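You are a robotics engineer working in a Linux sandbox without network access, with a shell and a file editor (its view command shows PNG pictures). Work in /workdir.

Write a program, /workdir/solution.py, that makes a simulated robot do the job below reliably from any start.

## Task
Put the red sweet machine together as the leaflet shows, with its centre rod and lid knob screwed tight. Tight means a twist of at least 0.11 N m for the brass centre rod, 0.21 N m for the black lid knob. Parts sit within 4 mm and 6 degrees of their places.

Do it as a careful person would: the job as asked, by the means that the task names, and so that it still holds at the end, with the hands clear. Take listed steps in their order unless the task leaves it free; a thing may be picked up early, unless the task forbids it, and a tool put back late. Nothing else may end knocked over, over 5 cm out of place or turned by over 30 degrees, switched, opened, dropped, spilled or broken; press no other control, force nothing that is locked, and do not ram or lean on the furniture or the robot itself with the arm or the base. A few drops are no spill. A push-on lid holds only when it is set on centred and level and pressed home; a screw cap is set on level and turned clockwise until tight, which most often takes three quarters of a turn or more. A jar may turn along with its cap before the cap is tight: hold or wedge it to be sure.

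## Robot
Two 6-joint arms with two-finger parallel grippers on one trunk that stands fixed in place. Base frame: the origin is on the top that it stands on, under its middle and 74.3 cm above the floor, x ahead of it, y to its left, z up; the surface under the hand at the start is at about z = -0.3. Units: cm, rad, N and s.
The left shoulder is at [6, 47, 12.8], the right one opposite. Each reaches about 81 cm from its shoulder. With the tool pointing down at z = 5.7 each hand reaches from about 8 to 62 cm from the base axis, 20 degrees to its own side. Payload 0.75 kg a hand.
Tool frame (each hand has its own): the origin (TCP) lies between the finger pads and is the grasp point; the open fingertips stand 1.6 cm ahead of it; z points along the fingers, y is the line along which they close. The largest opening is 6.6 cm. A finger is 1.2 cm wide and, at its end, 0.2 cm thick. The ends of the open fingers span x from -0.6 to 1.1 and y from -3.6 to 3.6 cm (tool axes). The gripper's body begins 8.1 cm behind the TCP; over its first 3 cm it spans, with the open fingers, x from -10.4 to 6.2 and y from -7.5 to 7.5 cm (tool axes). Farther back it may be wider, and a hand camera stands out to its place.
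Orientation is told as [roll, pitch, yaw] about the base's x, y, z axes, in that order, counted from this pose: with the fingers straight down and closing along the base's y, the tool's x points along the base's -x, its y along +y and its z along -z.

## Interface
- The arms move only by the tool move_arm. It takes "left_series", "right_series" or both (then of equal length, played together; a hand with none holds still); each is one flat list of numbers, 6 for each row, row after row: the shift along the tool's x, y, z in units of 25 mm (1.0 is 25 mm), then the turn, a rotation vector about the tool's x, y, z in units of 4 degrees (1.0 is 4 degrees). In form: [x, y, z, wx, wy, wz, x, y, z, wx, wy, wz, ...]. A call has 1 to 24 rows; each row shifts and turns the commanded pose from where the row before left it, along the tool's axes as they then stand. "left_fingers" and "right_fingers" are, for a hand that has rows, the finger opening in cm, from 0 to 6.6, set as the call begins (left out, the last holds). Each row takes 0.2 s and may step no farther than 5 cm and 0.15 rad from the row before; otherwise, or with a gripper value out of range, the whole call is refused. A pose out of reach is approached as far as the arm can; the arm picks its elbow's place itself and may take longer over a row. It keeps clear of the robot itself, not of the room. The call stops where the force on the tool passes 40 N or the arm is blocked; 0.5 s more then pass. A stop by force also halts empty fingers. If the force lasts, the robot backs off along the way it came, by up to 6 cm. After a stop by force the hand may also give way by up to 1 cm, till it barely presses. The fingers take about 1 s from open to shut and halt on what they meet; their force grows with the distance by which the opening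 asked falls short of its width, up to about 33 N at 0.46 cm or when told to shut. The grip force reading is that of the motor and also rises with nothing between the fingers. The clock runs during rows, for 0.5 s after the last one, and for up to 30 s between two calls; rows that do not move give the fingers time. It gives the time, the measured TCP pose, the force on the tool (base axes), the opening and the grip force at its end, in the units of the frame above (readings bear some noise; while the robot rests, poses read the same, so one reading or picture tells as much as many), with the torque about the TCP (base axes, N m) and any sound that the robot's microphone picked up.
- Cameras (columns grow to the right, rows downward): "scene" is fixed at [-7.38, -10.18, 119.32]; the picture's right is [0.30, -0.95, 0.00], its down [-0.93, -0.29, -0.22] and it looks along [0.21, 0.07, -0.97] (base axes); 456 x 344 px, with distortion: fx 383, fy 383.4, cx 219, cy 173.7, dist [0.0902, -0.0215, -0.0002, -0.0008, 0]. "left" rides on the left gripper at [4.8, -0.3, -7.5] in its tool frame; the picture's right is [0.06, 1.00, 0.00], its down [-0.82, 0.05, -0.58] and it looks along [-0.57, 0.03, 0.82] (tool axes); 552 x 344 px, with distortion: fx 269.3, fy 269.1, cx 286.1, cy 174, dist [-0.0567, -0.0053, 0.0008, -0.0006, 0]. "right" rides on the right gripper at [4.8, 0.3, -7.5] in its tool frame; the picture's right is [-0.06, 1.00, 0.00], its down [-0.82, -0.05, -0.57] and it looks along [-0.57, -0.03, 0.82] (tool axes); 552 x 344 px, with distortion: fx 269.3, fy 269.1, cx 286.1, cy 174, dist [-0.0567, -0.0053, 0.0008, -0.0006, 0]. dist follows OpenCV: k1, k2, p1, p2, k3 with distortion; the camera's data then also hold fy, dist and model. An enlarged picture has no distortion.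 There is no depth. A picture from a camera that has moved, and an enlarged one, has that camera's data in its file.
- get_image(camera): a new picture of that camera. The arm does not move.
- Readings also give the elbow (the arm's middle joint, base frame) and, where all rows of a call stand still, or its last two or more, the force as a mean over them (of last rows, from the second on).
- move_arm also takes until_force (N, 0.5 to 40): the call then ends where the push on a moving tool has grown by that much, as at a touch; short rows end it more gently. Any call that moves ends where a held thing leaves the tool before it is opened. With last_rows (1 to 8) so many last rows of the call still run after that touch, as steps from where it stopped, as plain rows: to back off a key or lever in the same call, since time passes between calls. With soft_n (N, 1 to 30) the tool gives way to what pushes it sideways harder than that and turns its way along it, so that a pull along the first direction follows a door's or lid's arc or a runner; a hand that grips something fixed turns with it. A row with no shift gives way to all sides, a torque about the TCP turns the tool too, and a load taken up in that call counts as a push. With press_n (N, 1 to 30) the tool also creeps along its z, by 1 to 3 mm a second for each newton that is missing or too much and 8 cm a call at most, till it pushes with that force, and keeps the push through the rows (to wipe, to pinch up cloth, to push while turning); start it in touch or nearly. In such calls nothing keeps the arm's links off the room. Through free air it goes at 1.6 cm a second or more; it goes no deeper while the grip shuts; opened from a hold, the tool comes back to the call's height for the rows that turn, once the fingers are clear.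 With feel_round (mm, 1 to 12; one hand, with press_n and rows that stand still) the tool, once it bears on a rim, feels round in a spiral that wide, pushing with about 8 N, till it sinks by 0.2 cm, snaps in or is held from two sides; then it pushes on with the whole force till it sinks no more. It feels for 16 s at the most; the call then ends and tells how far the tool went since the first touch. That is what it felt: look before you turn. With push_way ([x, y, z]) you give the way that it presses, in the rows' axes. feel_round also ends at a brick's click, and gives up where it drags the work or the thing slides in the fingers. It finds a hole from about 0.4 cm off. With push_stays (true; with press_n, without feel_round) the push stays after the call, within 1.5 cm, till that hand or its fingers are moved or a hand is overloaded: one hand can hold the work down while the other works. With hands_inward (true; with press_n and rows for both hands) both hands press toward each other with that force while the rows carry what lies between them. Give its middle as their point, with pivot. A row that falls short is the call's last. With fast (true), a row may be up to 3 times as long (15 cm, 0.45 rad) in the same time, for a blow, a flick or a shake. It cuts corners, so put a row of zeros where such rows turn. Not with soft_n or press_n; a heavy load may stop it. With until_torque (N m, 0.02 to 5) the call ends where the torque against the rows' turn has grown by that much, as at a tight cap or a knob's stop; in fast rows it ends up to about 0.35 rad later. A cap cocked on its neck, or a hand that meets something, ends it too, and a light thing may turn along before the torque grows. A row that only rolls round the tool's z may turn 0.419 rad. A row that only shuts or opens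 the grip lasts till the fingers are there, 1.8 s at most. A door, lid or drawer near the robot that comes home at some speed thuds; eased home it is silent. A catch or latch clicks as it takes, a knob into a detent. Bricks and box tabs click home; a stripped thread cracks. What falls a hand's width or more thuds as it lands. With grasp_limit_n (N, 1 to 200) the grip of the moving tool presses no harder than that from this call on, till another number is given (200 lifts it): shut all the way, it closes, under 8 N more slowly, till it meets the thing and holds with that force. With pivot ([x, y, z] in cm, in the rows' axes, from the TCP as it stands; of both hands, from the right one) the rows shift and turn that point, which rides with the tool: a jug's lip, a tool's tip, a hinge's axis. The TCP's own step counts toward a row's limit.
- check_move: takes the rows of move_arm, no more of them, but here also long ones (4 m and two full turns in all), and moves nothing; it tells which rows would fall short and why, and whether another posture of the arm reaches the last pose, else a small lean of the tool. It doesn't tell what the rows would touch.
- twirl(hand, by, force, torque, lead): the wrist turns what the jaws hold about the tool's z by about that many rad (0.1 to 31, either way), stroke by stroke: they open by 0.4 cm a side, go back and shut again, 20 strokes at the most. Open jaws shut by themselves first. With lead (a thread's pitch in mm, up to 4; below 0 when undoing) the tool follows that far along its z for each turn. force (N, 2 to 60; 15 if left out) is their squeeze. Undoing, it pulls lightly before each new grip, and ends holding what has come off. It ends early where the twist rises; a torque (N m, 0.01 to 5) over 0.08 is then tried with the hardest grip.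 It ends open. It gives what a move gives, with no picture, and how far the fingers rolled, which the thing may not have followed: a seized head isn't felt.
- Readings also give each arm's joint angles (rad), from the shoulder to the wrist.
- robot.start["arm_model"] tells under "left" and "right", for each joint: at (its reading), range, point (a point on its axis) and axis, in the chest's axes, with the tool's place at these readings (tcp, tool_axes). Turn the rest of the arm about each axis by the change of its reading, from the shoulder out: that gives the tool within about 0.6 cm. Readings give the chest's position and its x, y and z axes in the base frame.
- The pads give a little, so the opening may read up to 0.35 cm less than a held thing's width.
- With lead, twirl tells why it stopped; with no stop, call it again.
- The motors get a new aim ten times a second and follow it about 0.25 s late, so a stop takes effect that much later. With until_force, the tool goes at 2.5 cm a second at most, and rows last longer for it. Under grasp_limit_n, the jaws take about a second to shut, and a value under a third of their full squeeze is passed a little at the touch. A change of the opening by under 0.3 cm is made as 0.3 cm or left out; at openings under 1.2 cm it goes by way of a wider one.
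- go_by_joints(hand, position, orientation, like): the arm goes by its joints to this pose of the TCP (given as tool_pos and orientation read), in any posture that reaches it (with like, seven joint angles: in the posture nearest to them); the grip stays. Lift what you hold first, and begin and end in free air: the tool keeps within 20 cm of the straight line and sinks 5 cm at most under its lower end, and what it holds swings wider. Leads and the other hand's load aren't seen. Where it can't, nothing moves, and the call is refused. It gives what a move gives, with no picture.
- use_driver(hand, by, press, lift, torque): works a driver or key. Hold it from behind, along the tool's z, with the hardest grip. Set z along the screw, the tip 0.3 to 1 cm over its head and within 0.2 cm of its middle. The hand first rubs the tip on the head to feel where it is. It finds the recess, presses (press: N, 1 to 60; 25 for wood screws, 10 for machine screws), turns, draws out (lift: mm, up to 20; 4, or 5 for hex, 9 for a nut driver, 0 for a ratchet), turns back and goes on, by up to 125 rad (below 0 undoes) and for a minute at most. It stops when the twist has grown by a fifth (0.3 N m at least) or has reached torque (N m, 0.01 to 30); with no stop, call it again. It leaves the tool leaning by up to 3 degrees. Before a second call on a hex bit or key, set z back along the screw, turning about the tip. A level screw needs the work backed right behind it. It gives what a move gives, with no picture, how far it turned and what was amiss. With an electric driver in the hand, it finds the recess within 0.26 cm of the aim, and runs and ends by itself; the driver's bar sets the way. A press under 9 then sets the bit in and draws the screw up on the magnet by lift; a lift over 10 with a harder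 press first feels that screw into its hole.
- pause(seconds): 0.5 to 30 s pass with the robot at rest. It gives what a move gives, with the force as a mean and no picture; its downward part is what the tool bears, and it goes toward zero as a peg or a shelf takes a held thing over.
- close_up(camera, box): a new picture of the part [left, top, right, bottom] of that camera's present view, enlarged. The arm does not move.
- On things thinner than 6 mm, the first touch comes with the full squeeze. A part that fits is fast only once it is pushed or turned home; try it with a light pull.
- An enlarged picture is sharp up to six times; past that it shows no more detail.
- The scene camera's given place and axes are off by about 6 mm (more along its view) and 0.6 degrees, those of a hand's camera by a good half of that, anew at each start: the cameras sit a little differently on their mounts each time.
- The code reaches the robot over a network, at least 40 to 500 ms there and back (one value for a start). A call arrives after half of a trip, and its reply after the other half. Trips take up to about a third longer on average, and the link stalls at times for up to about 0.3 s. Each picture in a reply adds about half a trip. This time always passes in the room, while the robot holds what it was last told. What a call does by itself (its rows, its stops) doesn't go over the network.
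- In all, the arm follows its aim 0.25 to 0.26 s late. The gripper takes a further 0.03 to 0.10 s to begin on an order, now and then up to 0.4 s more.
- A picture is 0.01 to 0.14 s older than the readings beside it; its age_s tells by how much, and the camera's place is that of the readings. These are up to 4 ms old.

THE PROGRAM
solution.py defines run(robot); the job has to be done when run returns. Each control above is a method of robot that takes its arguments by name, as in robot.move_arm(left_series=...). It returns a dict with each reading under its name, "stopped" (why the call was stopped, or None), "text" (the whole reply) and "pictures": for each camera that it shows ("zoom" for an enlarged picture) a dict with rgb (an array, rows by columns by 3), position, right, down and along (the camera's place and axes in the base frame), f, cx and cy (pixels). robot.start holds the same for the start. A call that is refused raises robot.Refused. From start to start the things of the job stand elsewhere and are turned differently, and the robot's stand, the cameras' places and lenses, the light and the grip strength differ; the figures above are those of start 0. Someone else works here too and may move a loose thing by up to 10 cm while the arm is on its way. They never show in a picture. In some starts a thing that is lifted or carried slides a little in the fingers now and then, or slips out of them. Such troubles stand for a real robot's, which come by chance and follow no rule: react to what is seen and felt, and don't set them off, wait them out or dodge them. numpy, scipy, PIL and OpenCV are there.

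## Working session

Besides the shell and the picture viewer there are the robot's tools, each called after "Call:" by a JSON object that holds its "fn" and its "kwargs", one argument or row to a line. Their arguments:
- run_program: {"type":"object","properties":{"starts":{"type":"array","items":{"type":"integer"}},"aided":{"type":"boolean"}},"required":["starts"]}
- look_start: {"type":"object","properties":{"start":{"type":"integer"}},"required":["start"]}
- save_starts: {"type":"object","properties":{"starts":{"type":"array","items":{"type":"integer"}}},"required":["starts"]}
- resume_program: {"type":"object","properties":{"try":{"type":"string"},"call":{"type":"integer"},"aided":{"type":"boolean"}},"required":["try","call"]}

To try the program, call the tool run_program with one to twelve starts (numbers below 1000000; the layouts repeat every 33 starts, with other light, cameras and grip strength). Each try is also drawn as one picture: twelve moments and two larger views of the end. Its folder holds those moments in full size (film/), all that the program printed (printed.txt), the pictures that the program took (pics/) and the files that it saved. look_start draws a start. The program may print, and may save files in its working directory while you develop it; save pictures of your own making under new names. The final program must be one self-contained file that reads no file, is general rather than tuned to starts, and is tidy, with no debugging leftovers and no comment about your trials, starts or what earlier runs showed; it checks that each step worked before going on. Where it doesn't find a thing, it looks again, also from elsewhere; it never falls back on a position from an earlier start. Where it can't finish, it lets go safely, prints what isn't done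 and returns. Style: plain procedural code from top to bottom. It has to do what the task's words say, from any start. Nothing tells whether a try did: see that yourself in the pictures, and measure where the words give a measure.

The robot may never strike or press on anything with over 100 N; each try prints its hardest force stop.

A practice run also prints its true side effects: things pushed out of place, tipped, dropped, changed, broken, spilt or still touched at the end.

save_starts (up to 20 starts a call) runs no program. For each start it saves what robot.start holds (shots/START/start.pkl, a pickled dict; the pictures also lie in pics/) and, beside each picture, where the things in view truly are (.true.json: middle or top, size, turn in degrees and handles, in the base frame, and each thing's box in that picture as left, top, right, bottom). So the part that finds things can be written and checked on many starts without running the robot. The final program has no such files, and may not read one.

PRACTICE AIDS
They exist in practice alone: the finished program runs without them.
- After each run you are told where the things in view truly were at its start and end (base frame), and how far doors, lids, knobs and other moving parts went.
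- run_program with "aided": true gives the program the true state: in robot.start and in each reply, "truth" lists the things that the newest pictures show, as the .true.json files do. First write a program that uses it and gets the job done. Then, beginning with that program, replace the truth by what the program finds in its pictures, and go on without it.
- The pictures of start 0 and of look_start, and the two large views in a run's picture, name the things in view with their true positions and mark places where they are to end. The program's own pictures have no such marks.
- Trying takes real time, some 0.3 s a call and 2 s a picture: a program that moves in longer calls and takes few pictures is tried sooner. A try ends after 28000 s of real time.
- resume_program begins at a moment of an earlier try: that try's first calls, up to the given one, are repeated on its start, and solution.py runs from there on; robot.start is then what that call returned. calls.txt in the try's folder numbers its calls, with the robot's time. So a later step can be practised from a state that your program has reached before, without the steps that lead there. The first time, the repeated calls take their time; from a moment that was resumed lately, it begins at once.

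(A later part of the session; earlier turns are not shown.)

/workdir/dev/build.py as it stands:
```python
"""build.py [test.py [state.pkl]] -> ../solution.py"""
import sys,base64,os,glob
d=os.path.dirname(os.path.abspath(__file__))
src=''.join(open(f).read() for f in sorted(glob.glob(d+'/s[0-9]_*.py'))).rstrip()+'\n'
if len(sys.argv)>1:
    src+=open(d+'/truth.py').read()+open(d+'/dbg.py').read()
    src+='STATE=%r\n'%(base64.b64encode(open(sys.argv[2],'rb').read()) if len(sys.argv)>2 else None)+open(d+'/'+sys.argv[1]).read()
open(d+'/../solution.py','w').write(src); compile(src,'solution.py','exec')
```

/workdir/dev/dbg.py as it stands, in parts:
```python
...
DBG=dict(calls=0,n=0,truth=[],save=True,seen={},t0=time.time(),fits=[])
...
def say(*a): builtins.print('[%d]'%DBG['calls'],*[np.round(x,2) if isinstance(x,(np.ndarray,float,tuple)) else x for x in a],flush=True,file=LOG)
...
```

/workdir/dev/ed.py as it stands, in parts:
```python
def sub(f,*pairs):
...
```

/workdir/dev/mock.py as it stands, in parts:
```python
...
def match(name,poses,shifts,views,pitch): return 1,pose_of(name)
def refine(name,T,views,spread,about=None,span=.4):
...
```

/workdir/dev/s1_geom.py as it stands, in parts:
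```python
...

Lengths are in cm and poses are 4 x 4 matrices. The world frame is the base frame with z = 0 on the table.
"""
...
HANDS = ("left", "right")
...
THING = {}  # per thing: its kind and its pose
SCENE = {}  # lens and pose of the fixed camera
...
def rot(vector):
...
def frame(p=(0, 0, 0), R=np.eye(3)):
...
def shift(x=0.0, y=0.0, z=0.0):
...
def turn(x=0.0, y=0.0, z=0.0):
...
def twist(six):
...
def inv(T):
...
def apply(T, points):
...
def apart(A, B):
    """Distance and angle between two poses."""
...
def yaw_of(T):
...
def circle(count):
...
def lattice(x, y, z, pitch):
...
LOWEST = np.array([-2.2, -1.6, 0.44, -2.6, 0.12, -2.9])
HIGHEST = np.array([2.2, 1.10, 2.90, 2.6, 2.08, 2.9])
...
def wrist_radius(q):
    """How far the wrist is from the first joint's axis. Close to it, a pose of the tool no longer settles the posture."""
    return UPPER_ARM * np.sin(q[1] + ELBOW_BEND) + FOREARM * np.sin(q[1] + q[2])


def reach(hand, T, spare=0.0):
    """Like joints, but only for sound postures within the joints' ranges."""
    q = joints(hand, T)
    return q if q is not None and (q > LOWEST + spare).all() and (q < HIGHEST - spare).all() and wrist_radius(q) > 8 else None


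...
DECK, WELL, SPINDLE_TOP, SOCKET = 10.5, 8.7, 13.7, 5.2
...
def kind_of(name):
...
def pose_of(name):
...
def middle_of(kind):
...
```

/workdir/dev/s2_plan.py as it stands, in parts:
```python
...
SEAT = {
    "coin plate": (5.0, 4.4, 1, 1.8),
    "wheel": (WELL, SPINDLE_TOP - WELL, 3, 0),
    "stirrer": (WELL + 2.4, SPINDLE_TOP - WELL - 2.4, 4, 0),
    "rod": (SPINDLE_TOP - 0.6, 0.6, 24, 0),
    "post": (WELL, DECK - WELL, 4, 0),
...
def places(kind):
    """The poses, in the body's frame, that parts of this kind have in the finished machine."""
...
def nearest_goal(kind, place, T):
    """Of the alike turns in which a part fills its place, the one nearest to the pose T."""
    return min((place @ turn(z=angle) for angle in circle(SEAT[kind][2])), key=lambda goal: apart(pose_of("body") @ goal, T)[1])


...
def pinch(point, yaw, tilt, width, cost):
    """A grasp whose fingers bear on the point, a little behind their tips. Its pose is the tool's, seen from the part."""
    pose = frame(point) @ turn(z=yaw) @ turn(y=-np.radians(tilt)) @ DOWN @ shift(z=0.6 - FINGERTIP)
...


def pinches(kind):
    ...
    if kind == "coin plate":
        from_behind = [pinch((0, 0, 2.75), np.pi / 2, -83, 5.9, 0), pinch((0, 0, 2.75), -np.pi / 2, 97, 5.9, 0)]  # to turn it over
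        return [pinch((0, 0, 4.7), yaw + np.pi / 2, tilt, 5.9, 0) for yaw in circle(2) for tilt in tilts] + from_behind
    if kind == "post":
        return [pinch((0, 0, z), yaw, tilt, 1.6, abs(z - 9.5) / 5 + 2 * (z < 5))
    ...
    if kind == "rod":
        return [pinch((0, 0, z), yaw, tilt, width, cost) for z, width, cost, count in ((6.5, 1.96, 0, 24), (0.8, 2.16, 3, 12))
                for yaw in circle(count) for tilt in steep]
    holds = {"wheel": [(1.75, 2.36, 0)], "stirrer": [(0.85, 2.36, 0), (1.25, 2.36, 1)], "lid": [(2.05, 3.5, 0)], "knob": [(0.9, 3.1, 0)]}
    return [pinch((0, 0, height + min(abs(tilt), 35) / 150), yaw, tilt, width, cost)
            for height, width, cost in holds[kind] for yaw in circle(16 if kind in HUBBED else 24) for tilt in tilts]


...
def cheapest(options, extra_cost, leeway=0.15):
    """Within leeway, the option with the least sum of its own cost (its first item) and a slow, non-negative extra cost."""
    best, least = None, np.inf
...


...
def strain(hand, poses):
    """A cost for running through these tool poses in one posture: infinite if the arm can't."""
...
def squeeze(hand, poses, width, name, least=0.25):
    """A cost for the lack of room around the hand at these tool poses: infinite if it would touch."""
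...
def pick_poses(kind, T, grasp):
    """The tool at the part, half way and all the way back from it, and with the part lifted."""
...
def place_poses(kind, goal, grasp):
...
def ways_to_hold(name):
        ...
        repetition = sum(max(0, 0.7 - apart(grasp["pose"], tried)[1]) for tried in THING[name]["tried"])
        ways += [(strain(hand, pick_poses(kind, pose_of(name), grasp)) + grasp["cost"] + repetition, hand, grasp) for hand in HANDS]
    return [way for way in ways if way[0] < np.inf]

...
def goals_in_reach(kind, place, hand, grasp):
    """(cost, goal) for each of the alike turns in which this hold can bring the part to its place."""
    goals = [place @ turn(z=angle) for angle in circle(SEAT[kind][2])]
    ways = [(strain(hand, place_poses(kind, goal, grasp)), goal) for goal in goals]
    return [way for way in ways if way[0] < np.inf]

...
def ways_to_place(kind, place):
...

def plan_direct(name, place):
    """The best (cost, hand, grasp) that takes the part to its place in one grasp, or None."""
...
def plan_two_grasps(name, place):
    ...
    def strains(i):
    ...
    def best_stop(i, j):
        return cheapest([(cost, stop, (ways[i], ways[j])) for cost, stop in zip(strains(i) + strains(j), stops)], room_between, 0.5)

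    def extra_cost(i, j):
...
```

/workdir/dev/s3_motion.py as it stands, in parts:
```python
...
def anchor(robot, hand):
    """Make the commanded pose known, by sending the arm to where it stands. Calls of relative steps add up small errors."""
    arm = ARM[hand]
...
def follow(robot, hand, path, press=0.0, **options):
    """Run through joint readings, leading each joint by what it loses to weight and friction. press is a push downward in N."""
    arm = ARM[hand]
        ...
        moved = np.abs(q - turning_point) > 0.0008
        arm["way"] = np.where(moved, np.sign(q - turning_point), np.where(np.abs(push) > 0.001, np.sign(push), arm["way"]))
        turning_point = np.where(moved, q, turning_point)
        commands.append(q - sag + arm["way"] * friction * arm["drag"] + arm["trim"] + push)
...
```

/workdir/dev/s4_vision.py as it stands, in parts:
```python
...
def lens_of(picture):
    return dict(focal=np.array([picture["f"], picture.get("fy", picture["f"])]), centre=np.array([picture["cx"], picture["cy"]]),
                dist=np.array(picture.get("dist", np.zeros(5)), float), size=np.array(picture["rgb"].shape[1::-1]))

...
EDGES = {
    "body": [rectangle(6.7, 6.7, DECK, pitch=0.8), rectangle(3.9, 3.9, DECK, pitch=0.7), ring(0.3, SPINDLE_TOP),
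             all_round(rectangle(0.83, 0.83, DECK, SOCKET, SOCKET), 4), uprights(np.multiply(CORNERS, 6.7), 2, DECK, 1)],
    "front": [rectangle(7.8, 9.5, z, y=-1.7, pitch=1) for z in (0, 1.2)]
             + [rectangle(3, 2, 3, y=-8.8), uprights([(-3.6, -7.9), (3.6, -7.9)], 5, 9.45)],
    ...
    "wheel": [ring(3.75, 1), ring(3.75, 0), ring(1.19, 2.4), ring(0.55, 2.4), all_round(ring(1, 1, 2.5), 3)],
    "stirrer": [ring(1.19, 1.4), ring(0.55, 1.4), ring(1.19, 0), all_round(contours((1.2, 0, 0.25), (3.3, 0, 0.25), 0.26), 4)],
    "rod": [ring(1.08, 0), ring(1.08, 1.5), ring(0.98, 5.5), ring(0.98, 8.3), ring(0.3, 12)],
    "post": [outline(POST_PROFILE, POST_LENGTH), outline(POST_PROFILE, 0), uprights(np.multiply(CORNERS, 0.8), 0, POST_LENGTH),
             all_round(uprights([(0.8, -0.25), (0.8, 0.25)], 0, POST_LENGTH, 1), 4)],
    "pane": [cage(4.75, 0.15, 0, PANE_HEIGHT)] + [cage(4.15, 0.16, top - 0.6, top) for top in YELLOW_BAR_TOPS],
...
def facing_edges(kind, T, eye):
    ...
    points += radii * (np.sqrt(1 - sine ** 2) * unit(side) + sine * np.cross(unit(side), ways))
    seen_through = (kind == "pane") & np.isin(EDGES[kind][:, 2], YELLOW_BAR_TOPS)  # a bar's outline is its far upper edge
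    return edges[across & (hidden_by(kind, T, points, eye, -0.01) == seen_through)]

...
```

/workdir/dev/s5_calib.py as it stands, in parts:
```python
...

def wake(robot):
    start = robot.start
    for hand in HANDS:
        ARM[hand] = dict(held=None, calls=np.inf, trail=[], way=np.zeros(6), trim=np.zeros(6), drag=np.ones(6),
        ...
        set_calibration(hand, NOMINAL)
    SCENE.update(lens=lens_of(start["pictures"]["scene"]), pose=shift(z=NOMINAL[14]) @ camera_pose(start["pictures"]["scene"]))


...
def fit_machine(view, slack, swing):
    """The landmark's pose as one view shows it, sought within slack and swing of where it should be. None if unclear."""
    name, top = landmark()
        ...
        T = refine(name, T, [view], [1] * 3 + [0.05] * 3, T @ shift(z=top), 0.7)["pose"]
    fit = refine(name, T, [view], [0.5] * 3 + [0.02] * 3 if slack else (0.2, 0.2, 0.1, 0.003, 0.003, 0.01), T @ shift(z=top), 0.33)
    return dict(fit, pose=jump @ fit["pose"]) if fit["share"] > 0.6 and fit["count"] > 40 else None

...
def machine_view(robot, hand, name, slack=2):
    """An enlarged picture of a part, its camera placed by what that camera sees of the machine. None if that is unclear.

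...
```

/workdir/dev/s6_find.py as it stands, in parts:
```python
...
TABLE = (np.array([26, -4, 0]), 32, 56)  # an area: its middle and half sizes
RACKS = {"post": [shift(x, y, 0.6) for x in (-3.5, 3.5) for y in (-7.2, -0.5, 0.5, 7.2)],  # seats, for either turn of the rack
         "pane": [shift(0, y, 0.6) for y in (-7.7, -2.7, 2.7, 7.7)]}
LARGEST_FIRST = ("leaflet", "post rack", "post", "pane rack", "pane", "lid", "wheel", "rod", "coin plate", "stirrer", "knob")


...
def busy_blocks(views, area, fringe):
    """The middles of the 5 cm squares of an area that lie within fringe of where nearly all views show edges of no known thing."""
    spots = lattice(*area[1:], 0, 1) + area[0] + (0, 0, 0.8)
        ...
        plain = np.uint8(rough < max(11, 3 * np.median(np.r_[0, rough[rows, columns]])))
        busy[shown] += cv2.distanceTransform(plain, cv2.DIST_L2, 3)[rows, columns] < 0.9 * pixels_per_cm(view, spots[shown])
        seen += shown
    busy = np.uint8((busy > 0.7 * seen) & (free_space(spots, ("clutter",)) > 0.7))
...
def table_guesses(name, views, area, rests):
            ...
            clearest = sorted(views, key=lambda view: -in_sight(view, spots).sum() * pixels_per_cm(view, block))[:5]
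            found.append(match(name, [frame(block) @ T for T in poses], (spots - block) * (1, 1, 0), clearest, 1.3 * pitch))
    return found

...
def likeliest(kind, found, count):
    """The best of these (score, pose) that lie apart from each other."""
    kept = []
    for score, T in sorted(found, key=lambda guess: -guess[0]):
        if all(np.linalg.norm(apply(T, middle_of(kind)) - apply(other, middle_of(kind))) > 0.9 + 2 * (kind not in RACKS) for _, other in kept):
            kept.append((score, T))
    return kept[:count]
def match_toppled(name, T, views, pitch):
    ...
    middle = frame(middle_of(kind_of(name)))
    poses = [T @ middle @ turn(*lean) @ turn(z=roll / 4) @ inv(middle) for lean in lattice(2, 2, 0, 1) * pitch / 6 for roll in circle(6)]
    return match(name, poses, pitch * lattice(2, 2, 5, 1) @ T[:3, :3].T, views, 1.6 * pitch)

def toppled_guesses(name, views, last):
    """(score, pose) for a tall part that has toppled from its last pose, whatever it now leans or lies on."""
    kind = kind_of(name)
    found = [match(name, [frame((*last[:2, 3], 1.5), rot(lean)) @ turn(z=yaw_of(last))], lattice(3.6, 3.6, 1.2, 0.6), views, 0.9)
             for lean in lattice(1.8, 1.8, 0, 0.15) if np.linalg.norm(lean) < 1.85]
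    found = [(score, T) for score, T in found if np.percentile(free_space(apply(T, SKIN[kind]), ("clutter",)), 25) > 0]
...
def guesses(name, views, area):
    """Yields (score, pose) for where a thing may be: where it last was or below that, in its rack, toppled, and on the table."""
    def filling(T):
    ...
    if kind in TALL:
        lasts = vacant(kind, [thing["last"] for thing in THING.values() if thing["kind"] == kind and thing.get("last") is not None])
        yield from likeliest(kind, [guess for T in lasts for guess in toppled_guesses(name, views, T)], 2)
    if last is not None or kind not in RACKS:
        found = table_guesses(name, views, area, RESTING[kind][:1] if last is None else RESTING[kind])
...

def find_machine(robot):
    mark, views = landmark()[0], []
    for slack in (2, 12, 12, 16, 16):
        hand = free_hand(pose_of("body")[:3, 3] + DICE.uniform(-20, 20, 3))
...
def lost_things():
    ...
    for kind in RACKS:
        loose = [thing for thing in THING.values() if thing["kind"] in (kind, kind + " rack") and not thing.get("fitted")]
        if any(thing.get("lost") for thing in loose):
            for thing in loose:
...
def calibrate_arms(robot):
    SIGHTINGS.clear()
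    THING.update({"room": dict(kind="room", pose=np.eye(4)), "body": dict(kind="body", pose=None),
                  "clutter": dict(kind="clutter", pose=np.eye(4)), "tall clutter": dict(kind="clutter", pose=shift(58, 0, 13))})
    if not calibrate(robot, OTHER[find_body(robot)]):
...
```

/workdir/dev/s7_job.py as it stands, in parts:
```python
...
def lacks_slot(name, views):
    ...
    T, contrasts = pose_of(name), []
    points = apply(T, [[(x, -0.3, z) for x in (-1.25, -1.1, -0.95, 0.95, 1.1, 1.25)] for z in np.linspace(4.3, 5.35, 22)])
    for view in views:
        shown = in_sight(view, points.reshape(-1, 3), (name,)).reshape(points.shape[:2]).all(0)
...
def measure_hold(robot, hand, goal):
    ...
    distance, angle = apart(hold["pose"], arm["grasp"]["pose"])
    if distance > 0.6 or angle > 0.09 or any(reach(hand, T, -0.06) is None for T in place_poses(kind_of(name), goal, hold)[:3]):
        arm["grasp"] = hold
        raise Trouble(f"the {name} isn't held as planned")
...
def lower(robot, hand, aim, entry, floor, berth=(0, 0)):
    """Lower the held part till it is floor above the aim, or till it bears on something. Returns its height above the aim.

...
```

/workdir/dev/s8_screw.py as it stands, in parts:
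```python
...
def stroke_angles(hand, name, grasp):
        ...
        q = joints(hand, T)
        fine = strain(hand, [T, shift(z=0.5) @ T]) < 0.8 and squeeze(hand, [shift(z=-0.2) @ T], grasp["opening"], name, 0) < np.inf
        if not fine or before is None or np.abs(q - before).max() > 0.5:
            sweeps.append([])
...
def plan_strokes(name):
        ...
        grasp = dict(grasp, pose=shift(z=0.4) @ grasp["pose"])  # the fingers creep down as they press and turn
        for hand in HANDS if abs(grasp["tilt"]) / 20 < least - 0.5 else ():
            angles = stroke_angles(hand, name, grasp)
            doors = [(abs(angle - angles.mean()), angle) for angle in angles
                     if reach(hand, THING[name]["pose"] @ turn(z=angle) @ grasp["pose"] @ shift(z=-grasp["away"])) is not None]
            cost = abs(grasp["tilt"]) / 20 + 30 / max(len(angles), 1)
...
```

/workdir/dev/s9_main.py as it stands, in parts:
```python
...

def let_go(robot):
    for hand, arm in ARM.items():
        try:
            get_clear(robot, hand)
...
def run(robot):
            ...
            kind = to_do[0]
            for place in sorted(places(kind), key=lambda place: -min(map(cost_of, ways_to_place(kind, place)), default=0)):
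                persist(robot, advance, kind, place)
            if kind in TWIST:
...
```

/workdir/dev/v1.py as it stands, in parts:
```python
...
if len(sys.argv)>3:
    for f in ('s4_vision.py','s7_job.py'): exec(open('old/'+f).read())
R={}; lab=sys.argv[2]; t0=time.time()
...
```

```bash
cd /workdir/dev; mkdir -p old41; cp s[0-9]_*.py old41/; cat > a.py <<'E'
from ed import *
sub('s1_geom.py',
'''Lengths are in cm and poses''','''Both arms and their cameras are first calibrated on the machine's body, and the parts are found by matching their
edges in pictures. Each part is then picked, measured in the fingers, lowered into its seat and inspected there.
The rod and the knob are turned till the wrist feels that they hold their twist.

Lengths are in cm and poses''',
'''"""How far the wrist is from the first joint's axis. Close to it, a pose of the tool no longer settles the posture."""''',
'''"""How far the wrist is from the first joint's axis, near which the tool's pose doesn't settle the posture."""''',
'''    return q if q is not None and (q > LOWEST + spare).all() and (q < HIGHEST - spare).all() and wrist_radius(q) > 8 else None
''','''    sound = q is not None and (q > LOWEST + spare).all() and (q < HIGHEST - spare).all() and wrist_radius(q) > 8
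    return q if sound else None
''')
sub('s2_plan.py',
'''    return min((place @ turn(z=angle) for angle in circle(SEAT[kind][2])), key=lambda goal: apart(pose_of("body") @ goal, T)[1])
''','''    goals = [place @ turn(z=angle) for angle in circle(SEAT[kind][2])]
    return min(goals, key=lambda goal: apart(pose_of("body") @ goal, T)[1])
''',
'''"""A grasp whose fingers bear on the point, a little behind their tips. Its pose is the tool's, seen from the part."""''',
'''"""A grasp whose pads bear on the point, just behind the fingertips. Its pose is the tool's, seen from the part."""''',
'''        from_behind = [pinch((0, 0, 2.75), np.pi / 2, -83, 5.9, 0), pinch((0, 0, 2.75), -np.pi / 2, 97, 5.9, 0)]  # to turn it over
        return [pinch((0, 0, 4.7), yaw + np.pi / 2, tilt, 5.9, 0) for yaw in circle(2) for tilt in tilts] + from_behind
''','''        to_turn_over = [pinch((0, 0, 2.75), np.pi / 2, -83, 5.9, 0), pinch((0, 0, 2.75), -np.pi / 2, 97, 5.9, 0)]
        return [pinch((0, 0, 4.7), yaw + np.pi / 2, tilt, 5.9, 0) for yaw in circle(2) for tilt in tilts] + to_turn_over
''',
'''        return [pinch((0, 0, z), yaw, tilt, width, cost) for z, width, cost, count in ((6.5, 1.96, 0, 24), (0.8, 2.16, 3, 12))
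''','''        return [pinch((0, 0, z), yaw, tilt, width, cost)
                for z, width, cost, count in ((6.5, 1.96, 0, 24), (0.8, 2.16, 3, 12))
''',
''' "lid": [(2.05, 3.5, 0)], "knob"''','''
             "lid": [(2.05, 3.5, 0)], "knob"''',
'''"""Within leeway, the option with the least sum of its own cost (its first item) and a slow, non-negative extra cost."""''',
'''"""Within leeway, the option with the least sum of its first item and a slow, non-negative extra cost."""''',
'''        ways += [(strain(hand, pick_poses(kind, pose_of(name), grasp)) + grasp["cost"] + repetition, hand, grasp) for hand in HANDS]
''','''        poses = pick_poses(kind, pose_of(name), grasp)
        ways += [(strain(hand, poses) + grasp["cost"] + repetition, hand, grasp) for hand in HANDS]
''',
'''        return cheapest([(cost, stop, (ways[i], ways[j])) for cost, stop in zip(strains(i) + strains(j), stops)], room_between, 0.5)
''','''        options = [(cost, stop, (ways[i], ways[j])) for cost, stop in zip(strains(i) + strains(j), stops)]
        return cheapest(options, room_between, 0.5)
''')
sub('s3_motion.py',
'''"""Make the commanded pose known, by sending the arm to where it stands. Calls of relative steps add up small errors."""''',
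'''"""Make the commanded pose known, by sending the arm to where it stands. Relative steps add up small errors."""''',
'''"""Run through joint readings, leading each joint by what it loses to weight and friction. press is a push downward in N."""''',
'''"""Run through joint readings, leading each joint by what it loses to weight and friction. Push down by press N."""''',
'''        arm["way"] = np.where(moved, np.sign(q - turning_point), np.where(np.abs(push) > 0.001, np.sign(push), arm["way"]))
''','''        arm["way"] = np.select([moved, np.abs(push) > 0.001], [np.sign(q - turning_point), np.sign(push)], arm["way"])
''')
sub('s4_vision.py',
'''picture["f"])]), centre=''','''picture["f"])]),
                centre=''',
'''SOCKET, SOCKET), 4), uprights''','''SOCKET, SOCKET), 4),
             uprights''',
'''ring(1.19, 0), all_round''','''ring(1.19, 0),
                all_round''',
'''outline(POST_PROFILE, 0), uprights''','''outline(POST_PROFILE, 0),
             uprights''',
'''    seen_through = (kind == "pane") & np.isin(EDGES[kind][:, 2], YELLOW_BAR_TOPS)  # a bar's outline is its far upper edge
''','''    seen_through = (kind == "pane") & np.isin(EDGES[kind][:, 2], YELLOW_BAR_TOPS)  # a bar shows its far upper edge
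''')
sub('s5_calib.py',
'''    SCENE.update(lens=lens_of(start["pictures"]["scene"]), pose=shift(z=NOMINAL[14]) @ camera_pose(start["pictures"]["scene"]))
''','''    scene = start["pictures"]["scene"]
    SCENE.update(lens=lens_of(scene), pose=shift(z=NOMINAL[14]) @ camera_pose(scene))
''',
'''"""The landmark's pose as one view shows it, sought within slack and swing of where it should be. None if unclear."""''',
'''"""The landmark's pose in one view, sought within slack and swing of where it should be. None if unclear."""''',
'''    fit = refine(name, T, [view], [0.5] * 3 + [0.02] * 3 if slack else (0.2, 0.2, 0.1, 0.003, 0.003, 0.01), T @ shift(z=top), 0.33)
''','''    spread = [0.5] * 3 + [0.02] * 3 if slack else (0.2, 0.2, 0.1, 0.003, 0.003, 0.01)
    fit = refine(name, T, [view], spread, T @ shift(z=top), 0.33)
''',
'''"""An enlarged picture of a part, its camera placed by what that camera sees of the machine. None if that is unclear.''',
'''"""An enlarged picture of a part, its camera placed by what it sees of the machine. None if that is unclear.''',
'''def wake(robot):
''','''def wake(robot):
    """Take the first readings and the cameras' data."""
''')
sub('s6_find.py',
'''RACKS = {"post": [shift(x, y, 0.6) for x in (-3.5, 3.5) for y in (-7.2, -0.5, 0.5, 7.2)],  # seats, for either turn of the rack
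''','''# The seats of the parts in their racks, for either turn of the rack.
RACKS = {"post": [shift(x, y, 0.6) for x in (-3.5, 3.5) for y in (-7.2, -0.5, 0.5, 7.2)],
''',
'''"pane rack", "pane", "lid", "wheel", "rod",''','''"pane rack", "pane",
                 "lid", "wheel", "rod",''',
'''"""The middles of the 5 cm squares of an area that lie within fringe of where nearly all views show edges of no known thing."""''',
'''"""The middles of an area's 5 cm squares within fringe of where most views show edges of no known thing."""''',
'''        busy[shown] += cv2.distanceTransform(plain, cv2.DIST_L2, 3)[rows, columns] < 0.9 * pixels_per_cm(view, spots[shown])
''','''        to_edge = cv2.distanceTransform(plain, cv2.DIST_L2, 3)[rows, columns]
        busy[shown] += to_edge < 0.9 * pixels_per_cm(view, spots[shown])
''',
'''            found.append(match(name, [frame(block) @ T for T in poses], (spots - block) * (1, 1, 0), clearest, 1.3 * pitch))
''','''            shifts = (spots - block) * (1, 1, 0)
            found.append(match(name, [frame(block) @ T for T in poses], shifts, clearest, 1.3 * pitch))
''',
'''    kept = []
''','''    kept, middle, gap = [], middle_of(kind), 0.9 if kind in RACKS else 2.9
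''',
'''        if all(np.linalg.norm(apply(T, middle_of(kind)) - apply(other, middle_of(kind))) > 0.9 + 2 * (kind not in RACKS) for _, other in kept):
''','''        if all(np.linalg.norm(apply(T, middle) - apply(other, middle)) > gap for _, other in kept):
''',
'''@ inv(middle) for lean in lattice(2, 2, 0, 1)''','''@ inv(middle)
             for lean in lattice(2, 2, 0, 1)''',
'''    kind = kind_of(name)
    found = [match(name, [frame((*last[:2, 3], 1.5), rot(lean)) @ turn(z=yaw_of(last))], lattice(3.6, 3.6, 1.2, 0.6), views, 0.9)
''','''    kind, shifts = kind_of(name), lattice(3.6, 3.6, 1.2, 0.6)
    found = [match(name, [frame((*last[:2, 3], 1.5), rot(lean)) @ turn(z=yaw_of(last))], shifts, views, 0.9)
''',
'''"""Yields (score, pose) for where a thing may be: where it last was or below that, in its rack, toppled, and on the table."""''',
'''"""Yields (score, pose) for where a thing may be: at or below its last place, in its rack, toppled, on the table."""''',
'''        lasts = vacant(kind, [thing["last"] for thing in THING.values() if thing["kind"] == kind and thing.get("last") is not None])
        yield from likeliest(kind, [guess for T in lasts for guess in toppled_guesses(name, views, T)], 2)
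''','''        lasts = [thing["last"] for thing in THING.values() if thing["kind"] == kind and thing.get("last") is not None]
        yield from likeliest(kind, [guess for T in vacant(kind, lasts) for guess in toppled_guesses(name, views, T)], 2)
''',
'''        loose = [thing for thing in THING.values() if thing["kind"] in (kind, kind + " rack") and not thing.get("fitted")]
''','''        loose = [thing for thing in THING.values() if thing["kind"].startswith(kind) and not thing.get("fitted")]
''',
'''pose=np.eye(4)), "tall clutter"''','''pose=np.eye(4)),
                  "tall clutter"''',
'''def find_machine(robot):
''','''def find_machine(robot):
    """Look for the machine in ever wider bounds around where it stood."""
''')
sub('s7_job.py',
'''    points = apply(T, [[(x, -0.3, z) for x in (-1.25, -1.1, -0.95, 0.95, 1.1, 1.25)] for z in np.linspace(4.3, 5.35, 22)])
''','''    beside_label = (-1.25, -1.1, -0.95, 0.95, 1.1, 1.25)
    points = apply(T, [[(x, -0.3, z) for x in beside_label] for z in np.linspace(4.3, 5.35, 22)])
''',
'''    if distance > 0.6 or angle > 0.09 or any(reach(hand, T, -0.06) is None for T in place_poses(kind_of(name), goal, hold)[:3]):
''','''    falls_short = any(reach(hand, T, -0.06) is None for T in place_poses(kind_of(name), goal, hold)[:3])
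    if distance > 0.6 or angle > 0.09 or falls_short:
''',
'''"""Lower the held part till it is floor above the aim, or till it bears on something. Returns its height above the aim.''',
'''"""Lower the held part till it is floor above the aim or bears on something. Returns its height above the aim.''')
sub('s8_screw.py',
'''        fine = strain(hand, [T, shift(z=0.5) @ T]) < 0.8 and squeeze(hand, [shift(z=-0.2) @ T], grasp["opening"], name, 0) < np.inf
''','''        fine = (strain(hand, [T, shift(z=0.5) @ T]) < 0.8
                and squeeze(hand, [shift(z=-0.2) @ T], grasp["opening"], name, 0) < np.inf)
''',
'''        for hand in HANDS if abs''','''        outside = grasp["pose"] @ shift(z=-grasp["away"])
        for hand in HANDS if abs''',
'''turn(z=angle) @ grasp["pose"] @ shift(z=-grasp["away"])) is not None]''','''turn(z=angle) @ outside) is not None]''')
sub('s9_main.py',
'''            for place in sorted(places(kind), key=lambda place: -min(map(cost_of, ways_to_place(kind, place)), default=0)):
''','''            for place in hardest_first(kind):
''',
'''def let_go(robot):
''','''def let_go(robot):
    """Put down what is still held, and take both hands clear."""
''')
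sub('s2_plan.py','''def plan_direct(''','''def hardest_first(kind):
    return sorted(places(kind), key=lambda place: -min(map(cost_of, ways_to_place(kind, place)), default=0))


def plan_direct(''')
E
python3 a.py; python3 build.py; awk 'length>120{print FILENAME":"FNR": "length": "$0}' s[0-9]_*.py
(timeout 350 python3 mock.py 8 5 > o1.txt &  timeout 350 python3 mock.py 17 7 > o2.txt; wait); cat o1.txt o2.txt | grep -v twist | cut -c1-200; python3 b.py | head -2
```

```text
start 8
The sweet machine is assembled.
   779 calls 5607 rows  coR-25 coL8 whL0 stL8 roL8 poR-25 poR16 poR-55 poR35 paL35 paL35 paL8 paL8 liR35 knR35 q3 2.63
start 5
The sweet machine is assembled.
   790 calls 5894 rows  coR-35 whR-8 stL0 roR0 poR0 poR0 poR8 poR0 paL16 paL16 paL-25 paR45 paL-25 paR45 liR8 knR0 q3 2.49
start 17
The sweet machine is assembled.
   785 calls 5701 rows  coR45 coR-8 whL0 stL8 roR-16 poR8 poR35 poR16 poR0 paL-55 paL25 paL16 paL16 liR25 knR25 q3 2.50
start 7
The sweet machine is assembled.
   763 calls 5646 rows  coR-45 whR8 stL-16 roR0 poR0 poR0 poR0 poR0 paR45 paL-45 paL35 paL-35 paR-25 liR0 knR0 q3 2.62
d0204_survey.pkl ['0.07 d5.1 a50', '0.39 d0.4 a0', '0.17 d2.1 a171', '0.12 d15.1 a160']
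d0258_survey.pkl ['0.03 d5.1 a50', '0.33 d0.4 a179', '0.12 d5.4 a0', '0.12 d21.9 a138']
```

```bash
cd /workdir/dev; python3 build.py; cp ../solution.py clean_2100.py; grep -c "DBG\|say(" ../solution.py
```

```text
0
```

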